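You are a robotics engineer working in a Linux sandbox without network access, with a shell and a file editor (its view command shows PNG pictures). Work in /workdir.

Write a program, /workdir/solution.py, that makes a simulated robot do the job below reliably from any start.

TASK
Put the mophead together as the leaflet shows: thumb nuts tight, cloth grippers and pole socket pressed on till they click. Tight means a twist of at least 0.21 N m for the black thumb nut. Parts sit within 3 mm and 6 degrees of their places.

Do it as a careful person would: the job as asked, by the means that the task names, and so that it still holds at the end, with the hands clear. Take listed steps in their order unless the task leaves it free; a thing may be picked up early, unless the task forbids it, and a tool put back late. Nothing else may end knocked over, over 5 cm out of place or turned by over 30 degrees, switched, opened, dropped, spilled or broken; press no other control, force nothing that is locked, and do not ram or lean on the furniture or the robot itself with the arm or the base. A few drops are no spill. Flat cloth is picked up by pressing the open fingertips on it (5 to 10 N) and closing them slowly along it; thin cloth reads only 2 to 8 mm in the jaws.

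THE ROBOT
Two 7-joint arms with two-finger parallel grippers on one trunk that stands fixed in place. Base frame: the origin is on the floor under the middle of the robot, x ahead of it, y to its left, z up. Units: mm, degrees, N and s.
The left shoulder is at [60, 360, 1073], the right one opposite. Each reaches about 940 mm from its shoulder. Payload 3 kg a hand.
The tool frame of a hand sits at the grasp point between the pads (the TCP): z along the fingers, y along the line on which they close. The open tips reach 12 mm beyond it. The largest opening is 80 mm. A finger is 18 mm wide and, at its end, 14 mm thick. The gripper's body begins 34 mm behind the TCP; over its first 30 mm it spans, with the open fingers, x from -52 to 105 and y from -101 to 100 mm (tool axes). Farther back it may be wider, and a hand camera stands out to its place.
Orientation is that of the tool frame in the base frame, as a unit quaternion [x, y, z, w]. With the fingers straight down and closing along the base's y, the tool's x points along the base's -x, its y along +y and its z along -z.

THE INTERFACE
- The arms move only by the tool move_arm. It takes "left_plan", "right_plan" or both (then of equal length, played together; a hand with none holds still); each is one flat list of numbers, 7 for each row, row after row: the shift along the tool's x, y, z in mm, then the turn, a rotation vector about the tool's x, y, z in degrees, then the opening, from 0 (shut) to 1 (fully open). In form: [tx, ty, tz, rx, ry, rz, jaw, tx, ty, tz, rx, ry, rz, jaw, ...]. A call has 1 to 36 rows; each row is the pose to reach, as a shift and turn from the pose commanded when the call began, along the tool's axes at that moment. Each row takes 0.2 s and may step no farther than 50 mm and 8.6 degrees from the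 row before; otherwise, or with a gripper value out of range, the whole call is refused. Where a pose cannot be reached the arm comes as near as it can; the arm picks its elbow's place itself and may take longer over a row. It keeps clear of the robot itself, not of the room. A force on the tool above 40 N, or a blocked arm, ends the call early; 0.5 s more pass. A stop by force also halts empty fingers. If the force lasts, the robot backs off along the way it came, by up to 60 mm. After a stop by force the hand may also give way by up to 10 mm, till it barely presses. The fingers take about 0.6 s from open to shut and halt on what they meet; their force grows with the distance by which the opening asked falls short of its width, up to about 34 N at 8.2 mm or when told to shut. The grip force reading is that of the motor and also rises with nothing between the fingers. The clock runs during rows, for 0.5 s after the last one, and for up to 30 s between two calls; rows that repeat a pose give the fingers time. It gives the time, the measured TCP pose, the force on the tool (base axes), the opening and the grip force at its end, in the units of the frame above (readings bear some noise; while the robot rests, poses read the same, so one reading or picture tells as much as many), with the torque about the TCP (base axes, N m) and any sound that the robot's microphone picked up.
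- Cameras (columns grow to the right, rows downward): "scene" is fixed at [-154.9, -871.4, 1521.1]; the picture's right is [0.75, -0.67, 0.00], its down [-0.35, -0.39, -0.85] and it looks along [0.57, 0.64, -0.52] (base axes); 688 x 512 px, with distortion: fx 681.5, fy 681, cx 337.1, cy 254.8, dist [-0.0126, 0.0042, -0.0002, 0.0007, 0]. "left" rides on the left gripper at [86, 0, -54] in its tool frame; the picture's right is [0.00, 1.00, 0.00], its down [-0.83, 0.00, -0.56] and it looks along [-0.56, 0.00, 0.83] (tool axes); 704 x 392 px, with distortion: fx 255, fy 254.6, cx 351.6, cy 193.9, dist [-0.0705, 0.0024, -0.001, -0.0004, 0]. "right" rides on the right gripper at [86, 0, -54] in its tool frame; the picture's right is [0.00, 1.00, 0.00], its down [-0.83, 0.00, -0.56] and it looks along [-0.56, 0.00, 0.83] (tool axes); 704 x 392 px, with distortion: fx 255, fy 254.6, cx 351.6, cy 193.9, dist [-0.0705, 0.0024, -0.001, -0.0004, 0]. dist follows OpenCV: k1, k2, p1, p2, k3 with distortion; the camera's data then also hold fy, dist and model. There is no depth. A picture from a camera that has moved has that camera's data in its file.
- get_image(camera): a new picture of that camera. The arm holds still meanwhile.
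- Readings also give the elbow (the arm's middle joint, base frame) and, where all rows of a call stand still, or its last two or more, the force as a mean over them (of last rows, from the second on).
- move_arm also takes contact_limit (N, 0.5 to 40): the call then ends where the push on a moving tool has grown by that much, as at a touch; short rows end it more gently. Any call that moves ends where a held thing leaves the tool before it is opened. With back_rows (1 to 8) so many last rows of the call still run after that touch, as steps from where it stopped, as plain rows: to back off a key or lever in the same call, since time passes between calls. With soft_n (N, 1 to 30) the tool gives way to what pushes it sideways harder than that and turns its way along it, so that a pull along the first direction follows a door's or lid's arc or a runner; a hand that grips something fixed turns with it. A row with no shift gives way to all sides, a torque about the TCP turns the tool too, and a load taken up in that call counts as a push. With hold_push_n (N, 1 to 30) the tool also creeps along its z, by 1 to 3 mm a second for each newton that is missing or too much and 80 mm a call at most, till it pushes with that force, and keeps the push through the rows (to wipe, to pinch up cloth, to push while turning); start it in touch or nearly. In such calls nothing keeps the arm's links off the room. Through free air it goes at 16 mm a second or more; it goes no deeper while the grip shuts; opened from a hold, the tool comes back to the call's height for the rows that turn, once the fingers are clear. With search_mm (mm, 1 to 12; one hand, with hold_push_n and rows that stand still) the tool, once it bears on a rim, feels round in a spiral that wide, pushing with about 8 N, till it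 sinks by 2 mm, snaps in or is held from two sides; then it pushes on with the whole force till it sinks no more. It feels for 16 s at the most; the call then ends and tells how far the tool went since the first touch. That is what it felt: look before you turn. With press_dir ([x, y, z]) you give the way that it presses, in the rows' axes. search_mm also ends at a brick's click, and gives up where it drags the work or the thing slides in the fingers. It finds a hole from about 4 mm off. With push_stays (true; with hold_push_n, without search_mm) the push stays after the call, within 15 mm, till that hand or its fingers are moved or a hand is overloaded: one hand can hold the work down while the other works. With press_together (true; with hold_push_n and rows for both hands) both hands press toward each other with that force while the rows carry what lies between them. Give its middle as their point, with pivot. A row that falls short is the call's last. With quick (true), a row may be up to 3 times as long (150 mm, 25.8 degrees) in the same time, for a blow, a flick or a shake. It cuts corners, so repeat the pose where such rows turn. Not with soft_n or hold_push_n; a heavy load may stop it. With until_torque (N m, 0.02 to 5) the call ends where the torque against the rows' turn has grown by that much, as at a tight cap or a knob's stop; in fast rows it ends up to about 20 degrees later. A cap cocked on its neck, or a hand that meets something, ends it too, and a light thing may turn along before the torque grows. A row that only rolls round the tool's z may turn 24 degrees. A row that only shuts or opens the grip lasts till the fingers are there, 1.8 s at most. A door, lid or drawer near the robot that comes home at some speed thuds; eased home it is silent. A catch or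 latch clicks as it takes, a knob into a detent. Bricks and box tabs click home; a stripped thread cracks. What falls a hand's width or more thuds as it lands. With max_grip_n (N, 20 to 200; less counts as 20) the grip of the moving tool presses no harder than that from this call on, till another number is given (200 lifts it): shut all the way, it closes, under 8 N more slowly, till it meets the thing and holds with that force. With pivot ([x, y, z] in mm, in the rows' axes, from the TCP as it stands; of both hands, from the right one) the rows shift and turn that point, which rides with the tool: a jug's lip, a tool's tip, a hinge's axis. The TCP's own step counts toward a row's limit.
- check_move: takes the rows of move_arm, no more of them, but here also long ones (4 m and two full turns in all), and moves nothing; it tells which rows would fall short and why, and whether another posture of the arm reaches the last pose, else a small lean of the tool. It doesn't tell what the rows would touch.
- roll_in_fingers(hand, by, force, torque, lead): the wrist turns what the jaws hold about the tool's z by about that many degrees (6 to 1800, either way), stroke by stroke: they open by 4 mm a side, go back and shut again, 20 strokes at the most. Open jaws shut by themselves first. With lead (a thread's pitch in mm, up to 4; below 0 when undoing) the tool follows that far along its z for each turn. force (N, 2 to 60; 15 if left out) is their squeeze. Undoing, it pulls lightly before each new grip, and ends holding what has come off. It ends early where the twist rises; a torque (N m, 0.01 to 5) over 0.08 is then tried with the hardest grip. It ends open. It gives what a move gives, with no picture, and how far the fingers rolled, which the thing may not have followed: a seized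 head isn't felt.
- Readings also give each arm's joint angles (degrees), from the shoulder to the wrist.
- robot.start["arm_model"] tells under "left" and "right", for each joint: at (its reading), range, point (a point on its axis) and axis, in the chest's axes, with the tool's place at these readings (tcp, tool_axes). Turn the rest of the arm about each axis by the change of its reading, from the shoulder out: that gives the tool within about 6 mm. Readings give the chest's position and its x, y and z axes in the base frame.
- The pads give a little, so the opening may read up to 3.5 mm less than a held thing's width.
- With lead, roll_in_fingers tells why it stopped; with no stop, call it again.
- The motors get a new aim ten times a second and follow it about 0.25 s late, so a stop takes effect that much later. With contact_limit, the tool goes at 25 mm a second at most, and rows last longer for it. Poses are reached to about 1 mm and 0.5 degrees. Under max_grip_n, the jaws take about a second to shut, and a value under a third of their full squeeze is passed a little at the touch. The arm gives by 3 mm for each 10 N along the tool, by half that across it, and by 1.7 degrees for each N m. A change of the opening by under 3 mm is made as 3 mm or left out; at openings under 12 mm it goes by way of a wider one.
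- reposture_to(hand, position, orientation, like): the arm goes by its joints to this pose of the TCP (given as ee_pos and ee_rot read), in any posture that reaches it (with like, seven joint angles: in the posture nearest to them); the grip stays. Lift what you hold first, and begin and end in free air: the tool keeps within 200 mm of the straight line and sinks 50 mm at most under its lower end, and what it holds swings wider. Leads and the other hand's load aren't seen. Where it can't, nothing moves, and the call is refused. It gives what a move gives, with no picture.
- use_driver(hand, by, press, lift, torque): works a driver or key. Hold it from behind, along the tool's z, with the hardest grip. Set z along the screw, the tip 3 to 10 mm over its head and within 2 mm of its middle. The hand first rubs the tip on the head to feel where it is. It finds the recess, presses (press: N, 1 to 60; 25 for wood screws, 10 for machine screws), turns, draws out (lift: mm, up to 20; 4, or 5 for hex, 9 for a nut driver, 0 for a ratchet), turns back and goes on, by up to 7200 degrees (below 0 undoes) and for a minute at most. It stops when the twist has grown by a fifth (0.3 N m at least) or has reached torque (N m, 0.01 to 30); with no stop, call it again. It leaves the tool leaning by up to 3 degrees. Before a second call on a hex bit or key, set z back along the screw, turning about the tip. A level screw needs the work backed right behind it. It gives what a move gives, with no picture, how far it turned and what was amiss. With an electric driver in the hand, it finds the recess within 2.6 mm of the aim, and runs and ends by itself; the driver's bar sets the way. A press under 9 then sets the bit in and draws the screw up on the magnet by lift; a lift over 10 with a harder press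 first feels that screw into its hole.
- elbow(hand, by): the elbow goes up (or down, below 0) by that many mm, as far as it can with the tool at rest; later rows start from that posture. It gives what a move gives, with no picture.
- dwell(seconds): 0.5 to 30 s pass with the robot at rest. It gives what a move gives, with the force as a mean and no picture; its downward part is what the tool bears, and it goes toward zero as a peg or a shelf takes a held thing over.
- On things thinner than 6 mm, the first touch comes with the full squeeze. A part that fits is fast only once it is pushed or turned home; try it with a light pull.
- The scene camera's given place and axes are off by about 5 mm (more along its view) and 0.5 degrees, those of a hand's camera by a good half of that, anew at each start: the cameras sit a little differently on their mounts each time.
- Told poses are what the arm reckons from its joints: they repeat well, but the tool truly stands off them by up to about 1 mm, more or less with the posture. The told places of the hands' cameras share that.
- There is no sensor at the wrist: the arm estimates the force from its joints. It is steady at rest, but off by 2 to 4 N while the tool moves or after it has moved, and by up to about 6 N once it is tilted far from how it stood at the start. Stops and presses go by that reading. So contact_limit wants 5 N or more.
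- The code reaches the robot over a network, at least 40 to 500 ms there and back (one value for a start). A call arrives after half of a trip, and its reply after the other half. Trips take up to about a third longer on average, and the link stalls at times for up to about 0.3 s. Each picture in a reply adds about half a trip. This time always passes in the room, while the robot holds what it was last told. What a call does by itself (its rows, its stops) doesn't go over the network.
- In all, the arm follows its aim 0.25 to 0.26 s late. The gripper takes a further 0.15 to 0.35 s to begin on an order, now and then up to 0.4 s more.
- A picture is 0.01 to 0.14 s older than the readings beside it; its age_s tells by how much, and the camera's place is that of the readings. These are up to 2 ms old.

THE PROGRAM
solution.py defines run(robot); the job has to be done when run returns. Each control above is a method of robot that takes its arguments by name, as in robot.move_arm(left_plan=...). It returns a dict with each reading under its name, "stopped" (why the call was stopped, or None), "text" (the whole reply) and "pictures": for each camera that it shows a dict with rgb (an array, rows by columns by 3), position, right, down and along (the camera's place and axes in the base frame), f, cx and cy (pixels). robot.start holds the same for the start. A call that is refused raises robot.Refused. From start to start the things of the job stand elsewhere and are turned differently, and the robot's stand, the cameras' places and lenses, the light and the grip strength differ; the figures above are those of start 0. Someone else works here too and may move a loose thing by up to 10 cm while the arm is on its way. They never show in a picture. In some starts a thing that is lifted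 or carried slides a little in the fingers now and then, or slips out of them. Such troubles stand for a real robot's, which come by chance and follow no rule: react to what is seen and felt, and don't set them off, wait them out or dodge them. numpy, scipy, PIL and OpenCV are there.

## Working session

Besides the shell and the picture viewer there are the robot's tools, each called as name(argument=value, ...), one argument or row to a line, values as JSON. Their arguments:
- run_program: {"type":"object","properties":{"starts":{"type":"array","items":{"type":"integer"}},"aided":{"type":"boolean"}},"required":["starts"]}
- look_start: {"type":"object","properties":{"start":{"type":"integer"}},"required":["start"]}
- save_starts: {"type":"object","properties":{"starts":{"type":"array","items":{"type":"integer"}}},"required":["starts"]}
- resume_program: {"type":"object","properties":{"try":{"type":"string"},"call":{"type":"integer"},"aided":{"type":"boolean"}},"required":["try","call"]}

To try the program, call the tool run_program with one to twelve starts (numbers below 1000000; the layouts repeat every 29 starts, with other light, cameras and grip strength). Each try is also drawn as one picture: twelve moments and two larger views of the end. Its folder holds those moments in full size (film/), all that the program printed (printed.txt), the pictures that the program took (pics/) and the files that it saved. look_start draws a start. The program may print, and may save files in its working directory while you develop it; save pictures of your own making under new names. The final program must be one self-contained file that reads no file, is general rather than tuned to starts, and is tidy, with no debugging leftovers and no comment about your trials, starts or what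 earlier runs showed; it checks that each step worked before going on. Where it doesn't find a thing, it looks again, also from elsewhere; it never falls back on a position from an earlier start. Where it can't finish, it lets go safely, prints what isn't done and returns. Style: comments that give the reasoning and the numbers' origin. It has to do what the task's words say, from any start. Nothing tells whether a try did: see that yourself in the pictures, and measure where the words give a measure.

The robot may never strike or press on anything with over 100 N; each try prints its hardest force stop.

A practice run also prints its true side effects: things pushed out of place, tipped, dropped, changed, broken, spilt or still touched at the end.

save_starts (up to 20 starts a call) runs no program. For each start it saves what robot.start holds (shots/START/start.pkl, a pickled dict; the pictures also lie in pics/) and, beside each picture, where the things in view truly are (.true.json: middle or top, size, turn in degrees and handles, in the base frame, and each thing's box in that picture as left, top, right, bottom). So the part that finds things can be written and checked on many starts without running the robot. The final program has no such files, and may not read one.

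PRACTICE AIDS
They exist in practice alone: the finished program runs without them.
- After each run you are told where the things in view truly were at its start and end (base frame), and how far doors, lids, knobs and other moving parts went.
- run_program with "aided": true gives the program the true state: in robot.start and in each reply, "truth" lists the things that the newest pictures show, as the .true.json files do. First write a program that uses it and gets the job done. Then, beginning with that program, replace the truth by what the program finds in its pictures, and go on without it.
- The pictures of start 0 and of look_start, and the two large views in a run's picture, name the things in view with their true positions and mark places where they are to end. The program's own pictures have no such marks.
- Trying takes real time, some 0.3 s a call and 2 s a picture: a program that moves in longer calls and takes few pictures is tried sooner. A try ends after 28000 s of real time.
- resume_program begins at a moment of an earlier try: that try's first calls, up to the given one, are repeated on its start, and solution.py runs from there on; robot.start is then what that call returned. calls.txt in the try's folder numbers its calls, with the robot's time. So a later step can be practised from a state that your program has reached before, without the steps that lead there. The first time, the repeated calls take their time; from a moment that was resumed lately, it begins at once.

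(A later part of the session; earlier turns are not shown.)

```bash
cd /workdir && cat src/c_find.py
```

```text
# ---------------------------------------------------------------------------
# Finding: the parts, the leaflet and whatever else stands about
# ---------------------------------------------------------------------------

UPRIGHT, LYING = np.eye(3), spin((0, 90, 0))
# How each kind lies on the bench: its turn, the height of its origin, and the yaws to try.
RESTS = {
    "frame": [(UPRIGHT, 0, range(0, 180, 5))],
    "cloth gripper": [(UPRIGHT, 8, [0])],
    "post": [(UPRIGHT, 28, range(0, 180, 15))],
    "plate": [(UPRIGHT, 16, range(0, 180, 6))],  # on its wooden rest, which is 12 mm high
    "rest": [(UPRIGHT, 6, range(0, 180, 6))],
    "nut": [(UPRIGHT, 6, [0])],
    "ring": [(UPRIGHT, 6, [0])],
    "socket": [(LYING, 14, range(0, 180, 12)), (UPRIGHT, 35, [0])],
}
# The tilts at which each kind can come to rest, from its shape.
TILTS = {"cloth gripper": (0, 58, 90, 180), "post": (0, 95.5), "plate": (0,), "nut": (0, 90, 180),
         "ring": (0, 90), "socket": (0, 90, 180)}
MAIN_COLOUR = {"frame": BLUE, "cloth gripper": WHITE, "post": BLACK, "plate": WHITE, "nut": BLACK,
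               "ring": YELLOW, "socket": BLUE, "rest": WOOD}
WORKSPACE = ((200, 880), (-460, 560))  # x and y of the bench that the two hands can reach


def likeness(colours, colour):
    """1 where colours are this colour in some light, falling to 0 at 0.3 from it."""
    colour = np.array(colour)
    light = np.clip(colours @ colour / (colour @ colour), 0.6, 1.25)
    return np.clip(1 - np.linalg.norm(colours - light[..., None] * colour, axis=-1) / 0.3, 0, 1)


def has_colour(colours, kind):
    """How like a kind's main colour these are; 0 where they are more like the lit bench, which is nearly white."""
    like = likeness(colours, MAIN_COLOUR[kind])
    return like * ((like > likeness(colours, (1.0, 0.0))) | (colours[..., 0] < 0.55))


def hidden(view, things, colour=UNKNOWN):
    """A mask of the picture: what the hand and these things cover (or could show that colour), with a 4 px rim."""
    grid = np.mgrid[0:view.size[1]:3, 0:view.size[0]:3][::-1]
    colours, solid = view.draw(view.rays(grid.reshape(2, -1).T + 1), things)
    met = (solid >= 0) & (likeness(colours, colour) != 0)
    met = cv2.dilate(met.reshape(grid.shape[1:]).astype(np.uint8), np.ones((3, 3), np.uint8))
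    return met.repeat(3, axis=0).repeat(3, axis=1)[:view.size[1], :view.size[0]] > 0


def look_up(view, image, points, outside=0):
    """An image's values where points appear in the view."""
    pixels = view.project(points)
    x, y = np.moveaxis(np.clip(pixels.round().astype(int), 0, view.size - 1), -1, 0)
    return np.where(view.inside(pixels), image[y, x], outside)


def level_grid(area, step, height):
    x, y = np.meshgrid(np.arange(*area[0], step), np.arange(*area[1], step), indexing="ij")
    return np.dstack([x, y, np.full(x.shape, float(height))])


def blobs(view, kind, rest, mask):
    """Poses at which a patch of the kind's colour and outline stands out from what is around it."""
    turn, height, yaws = rest
    grid = level_grid(WORKSPACE, 2, BENCH + height + 10 * (kind == "frame"))  # the frame's blue begins over its foot
    seen = look_up(view, likeness(view.image, MAIN_COLOUR[kind]) * ~mask, grid).astype(np.float32)
    responses = []
    for yaw in yaws:
        outline = Thing(kind, pose(rotation=spin(UP * yaw) @ turn)).corners()[:, 1::-1] / 2
        half = int(np.abs(outline).max()) + 5
        inner = cv2.fillConvexPoly(np.zeros((2 * half + 1,) * 2, np.float32),
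                                   cv2.convexHull((outline + half).round().astype(np.int32)), 1)
        rim = cv2.dilate(inner, np.ones((7, 7), np.uint8)) - inner
        responses.append(cv2.filter2D(seen, -1, inner / inner.sum() - rim / rim.sum()))
    best, which = np.max(responses, axis=0), np.argmax(responses, axis=0)
    found = []
    while best.max() > 0.2 and len(found) < 8:
        cell = np.unravel_index(best.argmax(), best.shape)
        found.append(pose((*grid[cell][:2], BENCH + height), spin(UP * yaws[which[cell]]) @ turn))
        best[np.linalg.norm(grid - grid[cell], axis=2) < 1.5 * half + 8] = 0
    return found


def colour_share(view, thing, others):
    """The share of a thing's picture that has its main colour."""
    pixels = view.project(thing.corners())
    low, high = pixels.min(axis=0), pixels.max(axis=0)
    pixels = low + np.mgrid[0:1:24j, 0:1:24j].reshape(2, -1).T * (high - low)
    pixels = pixels[view.inside(pixels)]
    if not len(pixels):
        return 0.0
    main = [i for i, solid in enumerate(thing.solids) if tuple(solid.colour) == MAIN_COLOUR[thing.kind]]
    own = np.isin(view.draw(view.rays(pixels), [thing, *others])[1], main)
    return float(np.mean(has_colour(view.read(pixels[own]), thing.kind) > 0.3)) if own.any() else 0.0


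def lacks_mark(view, thing):
    """Whether the dark star is missing from a cloth gripper's top, or the brass from a nut's.

    Then it lies on its back, or is some other thing's cap.
    """
    def colours(radius):
        circle = [(radius * np.cos(a), radius * np.sin(a), 0) for a in np.radians(np.arange(0, 360, 15))]
        return view.read(view.project(place(thing.at, circle) + UP * (thing.top - thing.middle[2])))

    if thing.kind == "nut":  # from the best side the brass is at least 0.55 less blue than the rim; a back, up to 0.25
        return colours(10)[:, 1].mean() - colours(3.5)[:, 1].mean() < 0.35
    return thing.kind == "cloth gripper" and colours(1)[:, 0].mean() > 0.92 * np.percentile(colours(9)[:, 0], 75)


def level_play(thing, shift, yaw):
    """The play of a thing that rests on something level; a round one that stands has no yaw to find."""
    has_yaw = thing.kind in ("frame", "post", "plate", "rest") or thing.leans
    return [shift, shift, 0, 0, 0, yaw * has_yaw]


def find(view, kind, others, solids=None):
    """The things of a kind that a view shows, each with its score: edges, colour and enough of it in sight."""
    mask = hidden(view, others)
    found = []
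    for rest in RESTS[kind]:
        for at in blobs(view, kind, rest, mask):
            scale = view.lens[0, 0] / np.linalg.norm(at[:3, 3] - view.eye)  # px to the mm
            # A standing post leans away in the picture, which hides its yaw from the blob search.
            tall = rest[1] > 20
            guesses = [Thing(kind, pose(at[:3, 3], spin(UP * yaw) @ rest[0])) for yaw in rest[2]] if tall \
                else [Thing(kind, at, solids)]
            search = (22 if tall else 6) * scale
            edges = [Edges(view, guess, others) for guess in guesses]
            thing = guesses[np.argmax([e.best_shift(search)[1] if len(e.points) > 15 else -1 for e in edges])]
            share, count = fit([view], thing, others, level_play(thing, 15, 10), search=search)
            whole = len(Edges(view, thing, [], bare=True).points)
            score = share * min(colour_share(view, thing, others) / 0.7, 1) * min(count / (0.7 * whole + 1), 1)
            if not lacks_mark(view, thing):
                found.append((score, thing))
    return found


def rests_so(views, part, others):
    """Fits a part to all views, and tells whether they agree that it rests as it was thought to."""
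    share, _ = fit(views, part, others, level_play(part, 4, 4))
    free = Thing(part.kind, part.at)
    fit(views, free, others, [4, 4, 4, 10, 10, 10])  # from far off, this is good to 5 degrees and 2 mm
    return share > 0.6 and angle_between(free.axis, part.axis) < 8 and abs(free.middle[2] - part.middle[2]) < 4


def stray_spots(views, kind, things, area, bench):
    """Points over the bench where the views agree on a kind's colour that no known thing accounts for.

    Yields each with its score, the surest first.
    """
    ground = level_grid(area, 4, BENCH).reshape(-1, 3)
    points = np.concatenate([ground[inset(bench, ground) > 0] + UP * height for height in range(6, 60, 6)])
    votes = []
    for view in views:
        seen = has_colour(view.image, kind) * ~hidden(view, things, MAIN_COLOUR[kind])
        seen = cv2.GaussianBlur(seen, (0, 0), 4 * view.lens[0, 0] / (view.eye[2] - BENCH))  # over 4 mm
        votes.append(look_up(view, np.where(hidden(view, []), np.nan, seen), points, np.nan))
    score = np.nansum(votes, axis=0) / (np.isfinite(votes).sum(axis=0) + 0.5)
    reach = np.linalg.norm(Thing(kind, pose()).corners(), axis=1).max() + 10
    while score.max(initial=0) > 0.1:
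        best, spot = score.max(), points[score.argmax()]
        taken = np.linalg.norm(points - spot, axis=1) < reach
        for _ in range(5):  # on to the middle of the patch
            near = np.linalg.norm(points - spot, axis=1) < reach
            spot = np.average(points[near], axis=0, weights=score[near] ** 4)
        yield best, spot
        score[taken | near] = 0


def settled(part, floor=BENCH):
    """How a part comes to lie that is let go on a level: it tips over its lowest point into its nearest rest."""
    corners = part.corners()
    foot, side = corners[corners[:, 2].argmin()], np.cross(UP, part.axis)
    tilt = min(TILTS[part.kind], key=lambda tilt: abs(tilt - part.tilt))
    turn = spin(side / (np.linalg.norm(side) + 1e-9) * (tilt - part.tilt))
    part = Thing(part.kind, pose(foot + turn @ (part.middle - foot), turn @ part.at[:3, :3]))
    return Thing(part.kind, shifted(part.at, UP * (floor - part.bottom)))


def find_fallen(views, kind, others, spot):
    """The part that close views show at about a spot, however it has come to lie; and its score."""
    def tried(tilts):
        for tilt in tilts:
            yaws = range(0, 360 if tilt % 180 else 180, 20 if kind in ("post", "plate") else 30)
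            for yaw in yaws if tilt % 180 or kind in ("post", "plate") else [0]:
                part = Thing(kind, pose(spot, spin(UP * yaw) @ spin((tilt, 0, 0))))
                fit(views, part, others, [8, 8, 8, 15, 15, 15], search=20)
                share, count = fit(views, part, others, [3, 3, 3, 10, 10, 10])
                colour = np.mean([colour_share(view, part, others) for view in views])
                wire = part.wire()
                borne = part.bottom < BENCH + 16 or any(thing.distance(wire).min() < 5 for thing in others)
                if part.bottom > BENCH - 4 and borne:  # by the bench, the plate's rest or a known thing
                    score = share * min(colour / 0.6, 1) * min(count / 100, 1)
                    yield (score - 0.5) * count, score, part  # each edge counts for or against the pose

    found = best_first([*tried(TILTS[kind]), (-np.inf, 0, None)])
    if found[0][1] < 0.8:  # it may lean on something; plate and ring are alike from both sides
        found = best_first([*found, *tried(range(25, 90 if kind in ("plate", "ring") else 180, 25))])
    _, score, part = found[0]
    slack = 10 if kind in ("cloth gripper", "nut", "ring") else 6  # a small part's tilt is harder to see
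    if part and min(abs(tilt - part.tilt) for tilt in TILTS[kind]) < slack:
        level = settled(part, BENCH if part.bottom < BENCH + 3 else part.bottom)
        part.at = pose((*part.middle[:2], level.middle[2]), level.at[:3, :3])
    return score, part


def bore_radius(view, socket):
    """The radius of the socket's bore at the end that faces the camera: there its dark gives way to the wall."""
    end = socket.middle + 35 * socket.axis * np.sign(socket.axis @ (view.eye - socket.middle))
    radii = np.arange(7.5, 12.6, 0.1)
    ways = np.array([spin(socket.axis * angle) @ socket.at[:3, 0] for angle in range(0, 360, 10)])
    circles = view.project(end + radii[:, None, None] * ways)
    shifts = np.mgrid[-4:4.1:0.5, -4:4.1:0.5].reshape(2, -1).T  # px: the socket's place is good to about 2 mm
    light = view.read(circles + shifts[:, None, None]).sum(axis=-1).mean(axis=-1)
    return radii[4:-4][np.argmax((light[:, 8:] - light[:, :-8]).max(axis=0))]


LEAFLET_LEAN = 36.0  # from upright, measured in pictures


def leaflet_at(foot, yaw):
    """The leaflet as a wedge, 265 mm high and wider than it is, whose face rises from a point of its foot."""
    back = 265 * np.tan(np.radians(LEAFLET_LEAN))
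    wedge = [(x, y, z) for y in (-330, 330) for x, z in ((0, 0), (back, 265), (back + 20, 0))]
    return Thing("leaflet", pose(foot, spin(UP * yaw)), [Solid(wedge, (1.0, 0.14))])


def find_leaflet(views, frame):
    """The leaflet stands behind the frame. Its print lines up in all views only on its true plane."""
    prints = []
    for view in views:
        light = view.image[..., 0]
        detail = cv2.GaussianBlur(light, (0, 0), 1.5) - cv2.GaussianBlur(light, (0, 0), 6)
        prints.append(np.where(hidden(view, [frame]), np.nan, detail))
    face = level_grid(((10, 120), (-170, 170)), 5, 0).reshape(-1, 3) @ spin((0, LEAFLET_LEAN - 90, 0)).T

    def agreement(x, yaw):
        points = place(pose((x, frame.middle[1], BENCH), spin(UP * yaw)), face)
        seen = np.array([look_up(view, image, points, np.nan) for view, image in zip(views, prints)])
        count, seen = np.isfinite(seen).sum(axis=0), np.nan_to_num(seen)
        power = np.sum(seen ** 2, axis=0)
        return np.sum(seen.sum(axis=0) ** 2 - power) / (np.sum(power * np.maximum(count - 1, 0)) + 1)

    x, yaw = max(itertools.product(frame.middle[0] + np.arange(60, 330, 4), range(-9, 10, 3)),
                 key=lambda guess: agreement(*guess))
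    x, yaw = max(itertools.product(x + np.arange(-4, 5), yaw + np.arange(-3, 4)),
                 key=lambda guess: agreement(*guess))
    return leaflet_at((x, frame.middle[1], BENCH), yaw)


def bare_bench(view):
    """A mask of the picture: the bench itself, which is smooth, bright and of no hue, and the tape on it."""
    light, hue = np.moveaxis(cv2.GaussianBlur(view.image, (0, 0), 1.0), -1, 0)
    slope = cv2.blur(np.hypot(*np.gradient(light)), (3, 3))
    bare = (light > 0.6) & (np.abs(hue) < 0.11) & (slope < 0.016)
    tape = cv2.dilate(((light > 0.62) & (hue < -0.6)).astype(np.uint8), np.ones((11, 11), np.uint8))
    return cv2.morphologyEx(tape | bare, cv2.MORPH_OPEN, np.ones((7, 7), np.uint8)) > 0


def find_clutter(views, things, leaflet):
    """Points that other things on the bench fill: the views do not see past them to the bare bench.

    Over a broad thing they cannot, however low it is, so there the points over 40 mm are doubtful.
    Gives the sure points, the doubtful ones, and the corners of the bench as far as it was seen.
    """
    # Each pixel votes: -1 for empty, 1 for filled, 0 where the hand or a known thing is in the way.
    ballots = [np.where(hidden(view, things), 0, np.where(bare_bench(view), -1, 1)) for view in views]

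    def votes(points):
        cast = np.array([look_up(view, ballot, points) for view, ballot in zip(views, ballots)])
        return np.sum(cast > 0, axis=0), np.sum(cast < 0, axis=0)

    ground = level_grid(WORKSPACE, 5, BENCH)
    before_leaflet = leaflet.distance(ground + UP) > 12
    filled, empty = votes(ground)
    _, patch = cv2.connectedComponents(((empty > filled) & before_leaflet).astype(np.uint8))
    bare = ground[patch == 1 + np.bincount(patch.ravel())[1:].argmax()][:, :2]
    bench = cv2.convexHull(np.r_[bare, bare + (100, 0)].astype(np.float32))  # it goes on under what stands at the back
    standing = (inset(bench, ground) > 8) & before_leaflet & (filled >= 2)
    for thing in things:
        standing &= thing.distance(ground + UP * 8) > 12
    layers = {}
    for height in (4, 16, 28, 40, 52, 66, 82, 100, 120):
        filled, empty = votes(ground + UP * height)
        standing &= filled >= 2 * empty
        standing = cv2.morphologyEx(standing.astype(np.uint8), cv2.MORPH_OPEN, np.ones((3, 3), np.uint8)) > 0
        layers[height + 8] = standing.copy()  # up to the next layer, about
    _, patch, sizes, _ = cv2.connectedComponentsWithStats(layers[12].astype(np.uint8))
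    broad = sizes[patch, 2:4].max(axis=-1) * 5 > 70  # mm: more than any bottle, cup or round part
    sure, doubtful = ([ground[layer & ((broad & (height > 40)) == doubt)] + UP * height
                       for height, layer in layers.items()] for doubt in (False, True))
    return np.concatenate(sure), np.concatenate(doubtful), bench


def inset(outline, points):
    """How far points lie inside an outline on the bench."""
    spots = np.reshape(points, (-1, 3))[:, :2]
    return np.reshape([cv2.pointPolygonTest(outline, tuple(spot), True) for spot in spots], np.shape(points)[:-1])
```

```bash
cd /workdir && cat src/a_geometry.py; cat /tmp/w28.py; ls runs 2>/dev/null | tail; ls
```

```text
"""Puts the mophead together in the leaflet's order: four cloth grippers pressed into the frame, the swivel post,
the keeper plate, two thumb nuts screwed tight, the marker ring, and the pole socket pressed on with its ribs up.

Every part has a shape, which is fitted to the edges in the hand cameras' pictures: from high up to find the part,
from near by to take it, in the jaws to aim it, and in its seat to check the step. The last millimetres go by feel.
Whatever does not go as planned raises Trouble; the robot then looks over the bench anew and takes the step up again.
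"""

import collections
import contextlib
import functools
import itertools

import cv2
import numpy as np
from scipy.spatial import ConvexHull
from scipy.spatial.transform import Rotation

BENCH = 740.0  # height of the bench top
UP = np.array([0.0, 0.0, 1.0])
HANDS = ("left", "right")
SIDE = {"left": 1, "right": -1}  # the sign of y on a hand's own side


# ---------------------------------------------------------------------------
# Poses: 4 x 4 matrices in mm, angles in degrees
# ---------------------------------------------------------------------------

def spin(vector):
    """The rotation matrix of a rotation vector."""
    return Rotation.from_rotvec(np.array(vector, float), degrees=True).as_matrix()


def spin_of(matrix):
    """The rotation vector of a rotation matrix."""
    return Rotation.from_matrix(matrix).as_rotvec(degrees=True)


def pose(position=(0, 0, 0), rotation=np.eye(3)):
    matrix = np.eye(4)
    matrix[:3, :3], matrix[:3, 3] = rotation, position
    return matrix


def place(matrix, points):
    """Points given in a pose's own axes, as seen from outside."""
    return np.asarray(points, float) @ matrix[:3, :3].T + matrix[:3, 3]


def shifted(matrix, by):
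    return pose(matrix[:3, 3] + by, matrix[:3, :3])


def turned(matrix, yaw):
    """A pose turned about its own z."""
    return matrix @ pose(rotation=spin(UP * yaw))


def heading(vector):
    return np.degrees(np.arctan2(vector[1], vector[0]))


def wrap(angle):
    return (angle + 180) % 360 - 180


def angle_between(a, b):
    return np.degrees(np.arctan2(np.linalg.norm(np.cross(a, b)), a @ b))


def gap(a, b):
    """The level distance between two points."""
    return float(np.hypot(a[0] - b[0], a[1] - b[1]))


def best_first(choices):
    """Sorts tuples that begin with their merit."""
    return sorted(choices, key=lambda choice: -choice[0])


# ---------------------------------------------------------------------------
# Shapes: each thing is a few convex solids. The same shapes tell what a
# picture ought to show and how near the hand comes to a thing.
# ---------------------------------------------------------------------------

# Colours of faces that look up, read off the pictures as (brightness, blueness): see View. The bench is (1, 0)
# in full light and darker near things. Blueness does not change in a shadow, so it carries most edges.
BENCH_COLOUR = (0.8, 0.0)
BLUE, DEEP_BLUE, BORE = (0.52, 1.1), (0.17, 0.28), (0.12, 0.45)
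WHITE, BLACK, SHADE = (1.1, 0.3), (0.25, 0.1), (0.13, 0.1)
YELLOW, DEEP_YELLOW, BRASS, WOOD = (0.72, -1.5), (0.3, -0.5), (0.45, -0.9), (0.72, -0.78)
UNKNOWN = (np.nan, np.nan)  # hides what lies behind it and gives no edges itself


class Solid:
    """The convex hull of some points, with its faces and edges."""

    def __init__(self, points, colour):
        self.points, self.colour = np.array(points, float), np.array(colour)
        hull = ConvexHull(self.points)
        self.planes, face = np.unique(hull.equations.round(5) + 0.0, axis=0, return_inverse=True)
        face = face.ravel()
        edges = np.array([(*np.delete(corners, k), face[i], face[j])
                          for i, (corners, others) in enumerate(zip(hull.simplices, hull.neighbors))
                          for k, j in enumerate(others) if j > i and face[i] != face[j]])
        self.ends, self.sides = self.points[edges[:, :2]], edges[:, 2:]
        normals = self.planes[self.sides, :3]
        self.sharp = np.sum(normals[:, 0] * normals[:, 1], axis=1) < 0.5  # folds by over 60 degrees
        self.middle = (self.points.min(axis=0) + self.points.max(axis=0)) / 2
        self.radius = np.linalg.norm(self.points - self.middle, axis=1).max()
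        wire = np.concatenate([np.linspace(a, b, int(np.linalg.norm(b - a) / 6) + 2) for a, b in self.ends])
        self.wire = wire[np.unique((wire / 4).round(), axis=0, return_index=True)[1]]  # points along its edges

    def hit(self, eye, rays):
        """The unit rays from eye that meet the solid: their numbers, lengths and the faces' normals."""
        to = self.middle - eye
        near = np.flatnonzero(to @ to - np.maximum(rays @ to, 0) ** 2 < self.radius ** 2)
        slope = rays[near] @ self.planes[:, :3].T + 1e-12
        length = -(self.planes[:, :3] @ eye + self.planes[:, 3]) / slope
        enters = np.where(slope < 0, length, -np.inf)
        first = enters.max(axis=1)
        met = (first > 0) & (first < np.where(slope > 0, length, np.inf).min(axis=1))
        return near[met], first[met], self.planes[enters[met].argmax(axis=1), :3]

    def seen_edges(self, eye, spacing):
        """Points and directions along the outline and the sharp folds that face the eye."""
        facing = (self.planes[:, :3] @ eye + self.planes[:, 3] > 0)[self.sides]
        ends = self.ends[(facing[:, 0] != facing[:, 1]) | (facing[:, 0] & self.sharp)]
        along = ends[:, 1] - ends[:, 0]
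        length = np.linalg.norm(along, axis=1)
        run = np.cumsum(length)
        at = np.arange(spacing / 2, length.sum(), spacing)
        edge = np.searchsorted(run, at)
        way = along[edge] / length[edge, None]
        return ends[edge, 1] - way * (run[edge] - at)[:, None], way

    def distance(self, points):
        """How far points lie outside (a little too short near corners, which errs on the safe side)."""
        return (points @ self.planes[:, :3].T + self.planes[:, 3]).max(axis=-1)


def slab(half_x, half_y, corner, low, high, colour, at=(0, 0), bevel=(0, 0)):
    """An upright block with rounded corners; bevel takes its lower and upper rim off."""
    layers = [(low, bevel[0]), (low + bevel[0], 0), (high - bevel[1], 0), (high, bevel[1])]
    points = []
    for z, cut in dict.fromkeys(layers):
        for angle in np.radians(np.arange(7.5, 360, 15) if corner else np.arange(45, 360, 90)):
            c, s = np.cos(angle), np.sin(angle)
            points.append((at[0] + np.sign(c) * (half_x - corner) + (corner - cut) * c,
                           at[1] + np.sign(s) * (half_y - corner) + (corner - cut) * s, z))
    return Solid(points, colour)


def drum(radius, low, high, colour, at=(0, 0), bevel=(0, 0)):
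    return slab(radius, radius, radius, low, high, colour, at, bevel)


def mouth(radius, z, colour, at=(0, 0), layer=1):
    """A hole or a mark, as a thin coloured disc on a face."""
    return drum(radius, z - 0.03 * layer, z + 0.03 * layer, colour, at)


def box(x, y, z, colour=UNKNOWN):
    return Solid(list(itertools.product(x, y, z)), colour)


# The parts, measured in close pictures. Each has its origin in its middle and z up as it is mounted,
# except the frame, whose origin lies on the bench. x is the long way of frame, plate and the post's pins.
HOLES = [(u, v) for u in (-103, 103) for v in (-26, 26)]
STUDS = [(-48, 0), (48, 0)]
SHAPES = {
    "frame": [slab(133, 48, 10, 0, 6, SHADE), slab(135.4, 50.3, 13, 6, 14.7, BLUE, bevel=(1.5, 0.8)),
              slab(63.8, 21, 0, 14.7, 28.5, BLUE),
              slab(13.55, 13.55, 0, 28, 28.53, DEEP_BLUE), slab(25.6, 5.5, 0, 28, 28.56, DEEP_BLUE),
              *[mouth(10.8, 14.7, SHADE, at) for at in HOLES],
              *[drum(3, 28.5, 48, UNKNOWN, at) for at in STUDS]],
    "cloth gripper": [drum(14.7, -1.7, 7.7, WHITE, bevel=(1.2, 0)), drum(10, -8, -1.7, WHITE)],
    "post": [slab(12.7, 12.7, 1.4, -28, -15, BLACK, bevel=(0.8, 0.8)), drum(8.8, -15, 28, BLACK, bevel=(0, 2.3)),
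             Solid(drum(4.8, -24, 24, BLACK).points[:, ::-1] - (0, 0, 20.5), BLACK)],
    "plate": [slab(64.1, 21, 3.7, -4, 4, WHITE, bevel=(0.7, 0.7)),
              *[mouth(radius, z, (0.4, 0), at) for z in (-4, 4)
                for radius, at in [(9.6, (0, 0)), (3.4, STUDS[0]), (3.4, STUDS[1])]]],
    "rest": [box((-50, 50), (-12, 12), (-6, 6), WOOD)],  # the wooden block that the plate comes on
    "nut": [drum(14.2, -6, 6, BLACK, bevel=(0.8, 1)), mouth(5.1, 6, BRASS), mouth(2.9, 6, SHADE, layer=2)],
    "ring": [drum(14.9, -6, 6, YELLOW, bevel=(0.5, 0.5)), *[mouth(9.6, z, DEEP_YELLOW) for z in (-6, 6)]],
    "socket": [drum(14, -35, 35, BLUE, bevel=(0.5, 0.5)), mouth(9.3, -35, BORE), mouth(10.6, 35, BORE)],
}

# The gripper's body, the bracket behind it and the camera on its stalk, in the tool's axes: the
# maker's outer measures, with the undersides (34, 45 and 49 mm behind the TCP) found by touch.
PALM = [box((-32, 32), (-101, 101), (-100, -34)), box((-52, -30), (-35, 35), (-110, -45))]
CAMERA_BODY = [box((62, 106), (-20, 20), (-90, -48)), box((30, 64), (-12, 12), (-110, -62))]
WRIST = [box((-55, 55), (-55, 55), (-330, -100))]


@functools.lru_cache(maxsize=64)
def fingers(opening):
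    """Two pads, 18 mm wide and 14 mm thick, with the links that lead outward and back from them."""
    solids = []
    for side in (-1, 1):
        y = side * (opening / 2 + np.array([-0.5, 14.5, 6, 14, 30]))
        solids.append(box((-9.5, 9.5), y[:2], (-10, 12.3)))
        solids.append(Solid([(x, *yz) for x in (-10.5, 10.5) for yz in
                             [(y[2], -8), (y[1], -4), (y[4], -22), (y[4], -36), (y[3], -36)]], UNKNOWN))
    return solids


class Thing:
    """A shape at a pose."""

    def __init__(self, kind, at, solids=None):
        self.kind, self.at = kind, at
        self.solids = SHAPES[kind] if solids is None else solids

    @property
    def middle(self):
        return self.at[:3, 3]

    @property
    def axis(self):
        return self.at[:3, 2]

    @property
    def tilt(self):
        return angle_between(self.axis, UP)

    @property
    def upright(self):
        return self.tilt < 6

    @property
    def leans(self):
        return 6 <= self.tilt <= 174

    @property
    def yaw(self):
        """The way that its axis leans, or else its long way."""
        return heading(self.axis if self.leans and self.kind != "plate" else self.at[:3, 0])

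    @property
    def bottom(self):
        return self.corners()[:, 2].min()

    @property
    def top(self):
        return self.corners()[:, 2].max()

    def corners(self):
        return place(self.at, np.concatenate([solid.points for solid in self.solids]))

    def wire(self):
        return place(self.at, np.concatenate([solid.wire for solid in self.solids]))

    def within(self, outer):
        """The same thing, where its pose was given in the axes of an outer pose."""
        return Thing(self.kind, outer @ self.at, self.solids)

    def distance(self, points):
        own = place(np.linalg.inv(self.at), points)
        return np.min([solid.distance(own) for solid in self.solids], axis=0)
exec(open('/workdir/dev/r.py').read())
import sys
L=runlog(sys.argv[1]);looks={e['call']:e for e in L['looks']}
true=None;prev={};est=None;ev=[]
names=['palm','bracket','cam','stalk','wrist','f','f','f','f']
for c in L['calls']:
    h,r=c['hand'],c['r']
    if c['n'] in looks:
        e=looks[c['n']]
        for k,at in e['things']:
            if k=='leaflet': est=leaflet_at(at[:3,3],heading(at[:3,0]))
        for t in e['truth']:
            if 'leaflet' in t['name']:
                moved=true and gap(true['centre'],t['centre'])
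                if ev:
                    b=min(ev)
                    if b[0]<14 or moved: print(c['n'],'moved',moved and round(moved,1),'least',b)
                true=t;ev=[]
    if h+'_ee_pos' in r and c['name']=='move_arm':
        T=pose(r[h+'_ee_pos'],Rotation.from_quat(r[h+'_ee_rot']).as_matrix())
        s=stance_of(T,prev[h][3] if h in prev else 0)
        if true and h in prev:
            y=true['yaw']+90;lf=leaflet_at(np.array([*true['centre'][:2],740])-spin(UP*y)[:,0]*107.5,y)
            best=(99,)
            for k,q in enumerate(np.linspace(prev[h],s,25)):
                for n,so in zip(names,BODY+fingers(80)):
                    p=place(tool_at(q),so.points);p=p[p[:,2]<1005]
                    if len(p): best=min(best,(round(float(lf.distance(p).min()),1),n,c['n'],k,int(wrap(q[3])),int(q[2]),c['by'][-3]))
            ev.append(best)
        prev[h]=s
034_start2012
034_start2016
034_start2024
034_start2026
035_start2005
035_start2008
035_start2010
035_start2012
035_start2016
035_start2019
build.sh
dev
pics
runs
shots
solution.py
src
src_019
src_020
src_022
src_025
src_026
src_027
src_032
src_034
src_035
start0
```

```bash
cd /workdir && cat dev/r.py | head -60; cat dev/harness.py; cat dev/n.sh; python /tmp/w28.py 035_start2010 2>&1 | tail -40
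```

```text
exec(open('/workdir/dev/t.py').read())
class Cam: pass
def runlog(run):
    run=sorted(glob.glob(f'/workdir/runs/*{run}'))[-1]
    L=pickle.load(open(run+'/log.pkl','rb'))
    fs=[f for f in sorted(glob.glob(run+'/pics/*.png'),key=lambda f:int(f.split('/')[-1].split('_')[0])) if not f.split('/')[-1].startswith('000')]
    fs=fs[len(fs)-len(L['looks']):]
    for e,f in zip(L['looks'],fs): e['file']=f
    L['run']=run
    return L
def getview(L,i):
    e=L['looks'][i];c=Cam();c.seat=e['seat'];c.error=e['error'].copy()
    later=[x for x in L['looks'][i:] if x['hand']==e['hand'] and not np.allclose(x['error'],np.eye(4))]
    if np.allclose(c.error,np.eye(4)) and later: c.error=later[0]['error'].copy()
    load=Thing(*e['load']) if e['load'] else None
    v=View(picture(e['file']),c,e['width'],load)
    sc=Scene();sc.mounted=[Thing(*m) for m in e['mounted']]
    T=[]
    for k,at in e['things']:
        if k=='leaflet': T.append(leaflet_at(at[:3,3],heading(at[:3,0])))
        elif k=='frame': T.append(Thing(k,at.copy(),sc.frame_solids()))
        else: T.append(Thing(k,at.copy()))
    v.things,v.load,v.e=T,load,e
    v.fits=[f for f in L['fits'] if f['look']==i]
    return v
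def fitted(v):
    return [Thing(f['kind'],f['at'],v.things[0].solids if f['kind']=='frame' else None) for f in v.fits if f['by']!='find_parts']
def label(im,s):
    cv2.putText(im,str(s),(3,14),0,.5,(0,255,255),1);return im
class FakeRobot:
    def __init__(s,start): s.start=pickle.load(open(f'/workdir/shots/{start%29}/start.pkl','rb'))
def replay_survey(run,start,idx=range(13),n=5):
    L=runlog(run);V=[getview(L,i) for i in idx]
    job=Job(FakeRobot(start));sc=job.scene
    fr=[f for f in L['fits'] if f['by']=='calibrate'][-1];sc.frame=Thing('frame',fr['at'].copy())
    sc.leaflet=find_leaflet(V,sc.frame)
    job.find_parts(V[:n])
    sc.map_clutter(V)
    return job,V,L
def topview(job,L=None,S=.9):
    sc=job.scene
    im=np.full((int(720*S),int(1060*S),3),40,np.uint8)
    P=lambda p:(int((580-p[1])*S),int((900-p[0])*S))
    cv2.polylines(im,[np.array([P(p) for p in sc.outline[:,0]])],True,(120,120,120))
    for p in sc.clutter[np.argsort(sc.clutter[:,2])]:
        h=(p[2]-740)/130;cv2.circle(im,P(p),3,(int(255*(1-h)),int(255*(1-abs(2*h-1))),int(255*h)),-1)
    for t in sc.things():
        c=t.corners();c=c[c[:,2]<870] if t.kind=='leaflet' else c
        cv2.polylines(im,[cv2.convexHull(np.array([P(p) for p in c]))],True,(255,255,255))
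    if L:
        for t in {(t['name'],tuple(t['centre'])):t for e in L['looks'][:13] for t in e['truth']}.values():
            if t['name'] not in NAMES: cv2.circle(im,P(t['centre']),4,(255,0,255),-1);cv2.putText(im,t['name'][:12],P(t['centre']),0,.4,(255,255,255))
    return im


# ===== development harness =====
import pickle, time, traceback
np.set_printoptions(precision=1, suppress=True, linewidth=220)
LOG = dict(looks=[], fits=[], calls=[])
DEV = dict(calls=0, truth=[], time=0, job=None)
NOTES = []
NAMES = {'mop frame': 'frame', 'swivel post': 'post', 'keeper plate': 'plate', 'yellow marker ring': 'ring',
         'pole socket': 'socket', 'black thumb nut': 'nut', 'cloth gripper': 'cloth gripper'}


def fmt(v):
    if isinstance(v, (float, np.floating)): return f"{v:.2f}"
    return str(v)


def note(tag, **kw):
    NOTES.append(f"[{DEV['calls']} t={DEV['time']:.0f}] {tag} " + " ".join(f"{k}={fmt(v)}" for k, v in kw.items()))


_print = print
def print(*a, **k):
    note('PRINT', text=a)
    _print(f"[{DEV['calls']}]", *a, **k)


class Proxy:
    def __init__(self, robot):
        self._r, self.start, self.Refused = robot, robot.start, robot.Refused

    def __getattr__(self, name):
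        f = getattr(self._r, name)

        def call(**kw):
            DEV['calls'] += 1
            r = f(**kw)
            DEV['time'] = r.get('time', DEV['time'])
            if name == 'get_image': DEV['truth'] = r.get('truth', [])
            by = [k for k, _ in itertools.groupby(x.name for x in traceback.extract_stack()[:-1] if x.name not in ('order', 'run', '<module>', 'wrapper', 'look', '<genexpr>', 'move', '_run_code'))][-4:]
            hand = kw.get('camera') or kw.get('hand') or ('left' if 'left_plan' in kw else 'right')
            LOG['calls'].append(dict(n=DEV['calls'], name=name, by=by, hand=hand, opts={k: v for k, v in kw.items() if 'plan' not in k},
                                     r={k: v for k, v in r.items() if k not in ('pictures', 'truth', 'text')},
                                     text=[l for l in r['text'].split('\n') if not l.startswith(('time', 'left', 'right', 'chest'))]))
            heard = [l for l in r['text'].split('\n') if l.startswith('heard')]
            if heard: note('sound', heard=heard, by=by)
            if r.get('stopped') and 'as was asked' not in r['stopped'] and 'amount asked' not in r['stopped']:
                note('stopped', why=r['stopped'][:150], by=by)
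            if name == 'move_arm' and ({'lower', 'push', 'bear_down'} & set(by)):
                arm = DEV['job'].arms[HANDS.index(hand)]
                z = r[hand + '_ee_pos'][2]
                if arm.load: z = arm.load.within(pose(r[hand + '_ee_pos'], Rotation.from_quat(r[hand + '_ee_rot']).as_matrix())).middle[2]
                note('touch', by=by[-3:], hand=hand, z=z, force=r[hand + '_ft_force'], stopped=bool(r['stopped']), w=r[hand + '_width'],
                     went=[l[-22:] for l in r['text'].split('\n') if 'first touch' in l])
            return r
        return call


def dump(t):
    return None if t is None else (t.kind, t.at.copy())


_look = Arm.look
def look(self):
    v = _look(self)
    sc = DEV['job'].scene
    v.number = len(LOG['looks'])
    v.truth = DEV['truth']
    LOG['looks'].append(dict(call=DEV['calls'], hand=self.name, width=self.width, tool=self.tool, seat=self.camera.seat,
                             error=self.camera.error.copy(), load=dump(self.load), truth=DEV['truth'],
                             things=[dump(t) for t in sc.things()], mounted=[dump(t) for t in sc.mounted],
                             by=[f.name for f in traceback.extract_stack()[-4:-1]]))
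    return v
Arm.look = look

_fit = fit
def fit(views, thing, others, play, *a, **kw):
    before = thing.at.copy()
    share, count = _fit(views, thing, others, play, *a, **kw)
    by = traceback.extract_stack()[-2].name
    if by not in ('find', 'find_fallen', 'tried', 'rests_so'):
        v = views[-1]
        T = [t for t in v.truth if NAMES.get(t['name']) == thing.kind]
        t = min(T, key=lambda t: gap(t['centre'], thing.middle)) if T else None
        LOG['fits'].append(dict(by=by, look=v.number, kind=thing.kind, before=before, at=thing.at.copy(), share=share,
                                count=count, truth=t, tool=v.tool))
        err = thing.middle - t['centre'] + UP * 24 * (thing.kind == 'frame') if t else None
        note(by, kind=thing.kind, look=v.number, share=share, n=count, at=thing.middle, moved=thing.middle - before[:3, 3], err=err)
    return share, count

_bore = bore_radius
def bore_radius(view, socket):
    r = _bore(view, socket)
    note('bore', r=r)
    return r

_ff = find_fallen
def find_fallen(views, kind, others, spot):
    score, part = _ff(views, kind, others, spot)
    T = [t for v in views for t in v.truth if NAMES.get(t['name']) == kind]
    t = min(T, key=lambda t: gap(t['centre'], spot)) if T else None
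    LOG.setdefault('fallen', []).append(dict(looks=[v.number for v in views], kind=kind, spot=spot, truth=t, at=part and part.at.copy(), score=score))
    note('FALLEN', kind=kind, looks=[v.number for v in views], spot=spot, score=float(score), at=part and part.middle, tilt=part and part.tilt, true=t and (t['centre'], t['tilt']))
    return score, part

_take = Job.take
def take(self, g):
    note('PLAN', kind=g.part.kind, tilt=g.part.tilt, hand=g.arm.name, grasp=g.stance, width=g.width, next=g.next, clearance=self.scene.room(g.part).clearance(g.stance, min(g.width + 12, 80)))
    return _take(self, g)
Job.take = take

_move = Arm.move
def move(self, to, *a, **kw):
    y = self.stance[3]
    r = _move(self, to, *a, **kw)
    if 'until_torque' in kw:
        nut = None
        if AIDED:
            self.look()
            nut = min([t for t in DEV['truth'] if t['name'] == 'black thumb nut'], key=lambda t: gap(t['centre'], self.stance))['yaw']
        note('torque', swept=y - self.stance[3], of=y - to[3], nut=nut)
    return r
Arm.move = move

AIDED = False
def run(robot):
    global AIDED
    AIDED = 'truth' in robot.start
    job = DEV['job'] = Job(Proxy(robot))
    t0 = time.process_time()
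    try:
        job.run()
    except Exception:
        note('CRASH', text=traceback.format_exc())
        _print(traceback.format_exc()[-500:])
    _print('END calls', DEV['calls'], 'time', DEV['time'], 'cpu', round(time.process_time() - t0), 'looks', len(LOG['looks']))
    pickle.dump(LOG, open('log.pkl', 'wb'))
    open('notes.txt', 'w').write('\n'.join(NOTES) + '\n')
#!/bin/bash
# key lines of a run's notes: n.sh RUN [from] [to] [extra pattern]
d=$(ls -d /workdir/runs/*$1 | tail -1)
grep -E "\] (DROP|DRAG|FALLEN|PRINT|CRASH|stopped${4:+|$4})" $d/notes.txt | awk -v a=${2:-0} -v b=${3:-99999} '{n=substr($1,2)+0; if(n>=a&&n<=b)print}' | sed -E 's/ t=[0-9]+//; s/kind=//; s/  +/ /g; s/\.0\b//g; s/text=\(.Looking again: //' | cut -c1-190
725 moved 1.0 least (10.3, 'palm', 722, 0, -90, 895, 'park')
821 moved 0.0 least (11.0, 'palm', 820, 24, -59, 919, 'search')
825 moved 2.0 least (5.8, 'f', 824, 24, 0, 822, 'search')
830 moved 0.0 least (7.4, 'f', 827, 0, 0, 822, 'search')
834 moved 0.0 least (4.7, 'palm', 833, 24, -120, 894, 'search')
838 moved 2.2 least (4.7, 'palm', 835, 0, -120, 894, 'park')
843 moved 0.0 least (10.7, 'f', 840, 0, 0, 842, 'search')
1059 moved 4.5 least (4.9, 'bracket', 1058, 24, 0, 821, 'search')
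1064 moved 0.0 least (7.8, 'f', 1061, 0, 0, 821, 'search')
1068 moved 0.0 least (7.0, 'palm', 1067, 24, -120, 894, 'search')
1072 moved 0.0 least (7.0, 'palm', 1069, 0, -120, 894, 'park')
1077 moved 0.0 least (11.1, 'f', 1074, 0, 0, 842, 'search')
1176 moved 0.0 least (10.7, 'palm', 1175, 24, -59, 918, 'search')
1180 moved 3.2 least (5.0, 'f', 1179, 24, 0, 823, 'search')
1185 moved 3.2 least (6.4, 'palm', 1183, 12, 75, 902, 'search')
1189 moved 0.0 least (6.1, 'palm', 1188, 24, -119, 892, 'search')
1193 moved 0.0 least (6.1, 'palm', 1190, 0, -119, 892, 'park')
1198 moved 1.0 least (11.1, 'palm', 1196, 12, 74, 922, 'search')
1401 moved 0.0 least (12.6, 'palm', 1400, 24, 89, 919, 'search')
1406 moved 0.0 least (12.6, 'palm', 1403, 0, 89, 919, 'search')
1411 moved 4.5 least (4.9, 'f', 1410, 24, 0, 823, 'search')
1416 moved 2.2 least (6.5, 'palm', 1414, 12, 74, 902, 'search')
1420 moved 0.0 least (8.0, 'palm', 1419, 24, -119, 894, 'search')
1424 moved 0.0 least (8.0, 'palm', 1421, 0, -119, 894, 'park')
1429 moved 0.0 least (12.4, 'palm', 1427, 12, 75, 922, 'search')
1483 moved 7.1 least (2.0, 'f', 1482, 24, 0, 820, 'search')
1488 moved 1.0 least (7.4, 'palm', 1486, 18, 112, 900, 'search')
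1503 moved 0.0 least (11.9, 'f', 1502, 24, 0, 841, 'search')
1508 moved 0.0 least (11.0, 'palm', 1506, 18, 112, 921, 'search')
1529 moved 5.4 least (10.0, 'f', 1528, 24, 0, 888, 'search')
1552 moved 0.0 least (4.8, 'palm', 1551, 24, 25, 839, 'read_socket')
1558 moved 0.0 least (4.8, 'palm', 1553, 0, 25, 839, 'clear_hands')
1588 moved 5.1 least (2.1, 'f', 1587, 24, 0, 821, 'search')
1593 moved 3.2 least (6.0, 'f', 1590, 0, 0, 821, 'search')
1660 moved 0.0 least (11.7, 'cam', 1659, 24, 149, 893, 'search')
1665 moved 5.1 least (1.6, 'f', 1664, 24, 0, 842, 'search')
1670 moved 1.0 least (7.4, 'f', 1667, 0, 0, 842, 'search')
1703 moved 0.0 least (12.9, 'palm', 1702, 6, 112, 917, 'search')
1709 moved 1.0 least (9.0, 'palm', 1708, 24, 30, 896, 'search')
1712 moved 3.2 least (10.1, 'f', 1711, 24, 0, 891, 'search')
```

```bash
cd /workdir && cat src/b_vision.py; ls runs | wc -l; ls shots | head -50
```

```text
# ---------------------------------------------------------------------------
# Seeing: a shape is drawn into a picture and its pose is fitted to the edges there
# ---------------------------------------------------------------------------

def told_pose(picture):
    """A camera's pose as the robot tells it; its axes are the picture's right, down and along."""
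    axes = np.array([picture["right"], picture["down"], picture["along"]], float).T
    return pose(picture["position"], Rotation.from_matrix(axes).as_matrix())


class Camera:
    """A hand's camera: where it is said to sit on the tool, and how far it truly sits off that."""

    def __init__(self, picture, tool):
        self.seat = np.linalg.inv(tool) @ told_pose(picture)
        self.error = np.eye(4)


class View:
    """One picture of a hand's camera, with its colours taken relative to the bench's."""

    def __init__(self, picture, camera, opening, load=None):
        self.camera, self.told = camera, told_pose(picture)
        self.tool = self.told @ np.linalg.inv(camera.seat)
        self.hand = Thing("hand", self.tool, PALM[:1] + fingers(round(opening, 1)))
        self.lens = np.array([[picture["f"], 0, picture["cx"]],
                              [0, picture.get("fy", picture["f"]), picture["cy"]], [0, 0, 1]], float)
        self.dist = np.array(picture.get("dist", np.zeros(5)), float)
        rgb = cv2.GaussianBlur(np.asarray(picture["rgb"], np.float32), (0, 0), 0.8)  # against the grain
        self.size = np.array(rgb.shape[1::-1])
        rgb /= self.bench_colour(rgb, [load.within(self.tool)] if load else [])
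        self.image = np.dstack([rgb.mean(axis=2), 2.5 * (rgb[..., 2] - rgb[..., 0])])

    @property
    def at(self):
        return self.told @ self.camera.error

    @property
    def eye(self):
        return self.at[:3, 3]

    def bench_colour(self, rgb, held):
        """The bench is the largest bright area in front of the robot; the exposure follows the view."""
        pixels = np.mgrid[4:self.size[0]:8, 4:self.size[1]:8].reshape(2, -1).T
        rays = self.rays(pixels)
        spots = self.onto(rays, BENCH)
        free = self.draw(rays, held)[1] < 0
        ahead = free & (rays[:, 2] < 0) & (np.abs(spots[:, 0] - 520) < 220) & (np.abs(spots[:, 1] - 50) < 330)
        chosen = pixels[ahead if ahead.sum() > 150 else free]
        colours = rgb[chosen[:, 1], chosen[:, 0]]
        light = colours[:, :2].sum(axis=1)
        return np.median(colours[light > 0.75 * np.percentile(light, 85)], axis=0)

    def project(self, points, at=None):
        """The pixels of points; those behind the camera or far out of its field land off the picture."""
        q = place(np.linalg.inv(self.at if at is None else at), points)
        depth = np.maximum(q[..., 2], np.hypot(q[..., 0], q[..., 1]) / 2.2 + 1e-6)
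        x, y = q[..., 0] / depth, q[..., 1] / depth
        k1, k2, p1, p2, k3 = self.dist
        r = x * x + y * y
        scale = 1 + r * (k1 + r * (k2 + r * k3))
        bent = np.stack([x * scale + 2 * p1 * x * y + p2 * (r + 2 * x * x),
                         y * scale + 2 * p2 * x * y + p1 * (r + 2 * y * y)], axis=-1)
        return bent * np.diag(self.lens)[:2] + self.lens[:2, 2]

    def rays(self, pixels):
        flat = cv2.undistortPointsIter(np.array(pixels, float).reshape(-1, 1, 2), self.lens, self.dist,
                                       None, None, (cv2.TERM_CRITERIA_COUNT, 20, 0)).reshape(-1, 2)
        rays = np.c_[flat, np.ones(len(flat))] @ self.at[:3, :3].T
        return rays / np.linalg.norm(rays, axis=1, keepdims=True)

    def onto(self, rays, height):
        """Where rays meet a level plane."""
        return self.eye + rays * ((height - self.eye[2]) / np.minimum(rays[:, 2:], -1e-3))

    def inside(self, pixels, margin=3):
        return np.all((pixels >= margin) & (pixels <= self.size - 1 - margin), axis=-1)

    def read(self, pixels):
        """The colours at pixels, which may lie between whole ones."""
        image, at = self.image, np.clip(pixels, 0, self.size - 1.001)
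        x, y = at[..., 0].astype(int), at[..., 1].astype(int)
        a, b = at[..., :1] - x[..., None], at[..., 1:] - y[..., None]
        return ((image[y, x] * (1 - a) + image[y, x + 1] * a) * (1 - b)
                + (image[y + 1, x] * (1 - a) + image[y + 1, x + 1] * a) * b)

    def draw(self, rays, things, bare=False):
        """The colour that each ray ought to show, and the number of the solid it meets (-1: the bench)."""
        colours, solid_met = np.tile(BENCH_COLOUR, (len(rays), 1)), np.full(len(rays), -1)
        nearest, number = np.full(len(rays), np.inf), 0
        for thing in things if bare else [*things, self.hand]:
            eye, own_rays = place(np.linalg.inv(thing.at), self.eye), rays @ thing.at[:3, :3]
            # The light comes from above; but the top of a held part lies in the hand's shadow.
            on_top = -0.15 if np.linalg.norm(thing.middle - self.tool[:3, 3]) < 35 else 0.35
            for solid in thing.solids:
                met, length, normals = solid.hit(eye, own_rays)
                front = length < nearest[met]
                met = met[front]
                light = 0.65 + on_top * np.clip(normals[front] @ thing.at[2, :3], 0, 1)
                colours[met], solid_met[met], nearest[met] = light[:, None] * solid.colour, number, length[front]
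                number += 1
        return colours, solid_met


class Edges:
    """The edges that a thing ought to show in a view, each with the step in colour across it.

    With bare, those that the hand hides or that lie off the picture count too.
    """

    def __init__(self, view, thing, others, bare=False):
        eye = place(np.linalg.inv(thing.at), view.eye)
        spacing = 2.5 * np.linalg.norm(eye) / view.lens[0, 0]  # a point every 2.5 px
        pieces = [solid.seen_edges(eye, spacing) for solid in thing.solids]
        owner = np.concatenate([np.full(len(piece[0]), i) for i, piece in enumerate(pieces)])
        points, ways = (np.concatenate(column) for column in zip(*pieces))
        pixels = view.project(place(thing.at, points))
        along = view.project(place(thing.at, points + 0.1 * ways)) - pixels
        across = along[:, ::-1] * (1, -1) / (np.linalg.norm(along, axis=1, keepdims=True) + 1e-9)
        # Two pixels to either side: nearer edges than that run together in the blur.
        colours, solid = view.draw(view.rays(np.r_[pixels - 2 * across, pixels + 2 * across]), [thing, *others], bare)
        before, after = np.split(colours, 2)
        step = np.nan_to_num(after - before)
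        contrast = np.linalg.norm(step, axis=1)
        keep = (solid.reshape(2, -1) == owner).any(axis=0) & (contrast > 0.25) & (view.inside(pixels, 5) | bare)
        self.view, self.points, self.pixels, self.across = view, points[keep], pixels[keep], across[keep]
        self.step = step[keep] / contrast[keep, None] ** 2
        self.trust = np.minimum(contrast[keep] / 0.7, 1)

    def strength(self, pixels, pick=slice(None)):
        """How much of its expected step each edge shows at pixels (one row of them to an edge)."""
        across = self.across[pick, None]
        change = self.view.read(pixels + across) - self.view.read(pixels - across)
        return np.sum(change * self.step[pick, None], axis=-1) / 0.5  # 2 px hold half of a blurred step

    def best_shift(self, radius):
        """The shift in the picture, within so many pixels, at which most edges are met; and their share."""
        pick = slice(None, None, len(self.points) // 90 + 1)
        shifts = np.mgrid[-radius:radius + 0.1:1.5, -radius:radius + 0.1:1.5].reshape(2, -1).T
        met = np.clip(self.strength(self.pixels[pick, None] + shifts, pick), -0.3, 0.6).mean(axis=0) / 0.6
        return shifts[met.argmax()], met.max()

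    def match(self, reach, shift=0.0):
        """Looks across each edge for its step: the pixels where it lies, and a weight (0: not found)."""
        offsets = np.arange(-reach - 0.5, reach + 0.6, 0.5)
        start = self.pixels + shift
        profile = self.strength(start[:, None] + offsets[:, None] * self.across[:, None])
        left, middle, right = profile[:, :-2], profile[:, 1:-1], profile[:, 2:]
        peak = (middle >= left) & (middle > right) & (middle > 0.25)
        merit = np.where(peak, np.minimum(middle, 1) * (1 - 0.5 * (offsets[1:-1] / reach) ** 2), 0)
        best = np.arange(len(start)), merit.argmax(axis=1)
        bend = np.minimum(left[best] - 2 * middle[best] + right[best], -1e-6)
        offset = offsets[1:-1][best[1]] + np.clip(0.25 * (left[best] - right[best]) / bend, -0.25, 0.25)
        weight = np.where(peak[best], np.minimum(middle[best], 1) * self.trust, 0)
        return start + offset[:, None] * self.across, weight


def fit(views, thing, others, play, search=0, calibrate=False):
    """Moves a thing to where its edges are seen. Gives the share of its edges found, and their number.

    play is how far the thing may lie from its present pose, in mm along and degrees about the base's axes, and
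    search how many pixels off it may appear. With calibrate, the mounting error of the views' camera is found too
    (a few mm, under half a degree). A thing that is there shows 0.7 to 1 of its edges; the frame from very near
    shows 0.55 and a part in the jaws' shadow 0.35. Chance gives up to 0.25. The callers' limits lie in between.
    """
    camera, start, start_error = views[0].camera, thing.at, views[0].camera.error
    eyes = {view: view.at for view in views}
    spread = np.r_[play, [3, 3, 5, 0.3, 0.3, 0.3] if calibrate else np.zeros(6)]
    free = np.flatnonzero(spread)

    def poses(units):
        change = np.zeros(12)
        change[free] = units * spread[free]
        return (pose(start[:3, 3] + change[:3], spin(change[3:6]) @ start[:3, :3]),
                pose(change[6:9], spin(change[9:])))

    def misses(units):
        at, error = poses(units)
        return np.concatenate([np.sum((e.view.project(place(at, e.points), eyes[e.view] @ error) - pixels)
                                      * e.across, axis=1) for e, (pixels, _) in zip(edges, found)])

    units = np.zeros(len(free))
    for stage, reach in enumerate((4, 3, 2, 1.5)):
        edges = [e for e in (Edges(view, thing, others) for view in views) if len(e.points) >= 8]
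        if not edges:
            return 0.0, 0
        found = [e.match(reach, e.best_shift(search)[0] if search and stage == 0 else 0.0) for e in edges]
        weight = np.concatenate([w for _, w in found])
        for turn in range(4):
            miss = misses(units)
            slopes = np.array([misses(units + 1e-3 * unit) - miss for unit in np.eye(len(free))]) / 1e-3
            # Edges are good to about 0.3 px, but neighbours err alike, so each counts as 1 px.
            firm = weight if stage == turn == 0 else weight / (1 + (miss * 3 / reach) ** 2)
            if len(free):
                units = units - np.linalg.solve((slopes * firm) @ slopes.T + np.eye(len(free)),
                                                (slopes * firm) @ miss + units)
        thing.at, error = poses(units)
        camera.error = start_error @ error
    trust = np.concatenate([e.trust for e in edges])
    return float(trust[(weight > 0) & (np.abs(misses(units)) < 1.2)].sum() / trust.sum()), len(trust)
100
0
1
10
11
12
13
14
15
16
17
18
19
2
20
21
22
23
24
25
26
27
28
3
4
5
6
7
8
9
```

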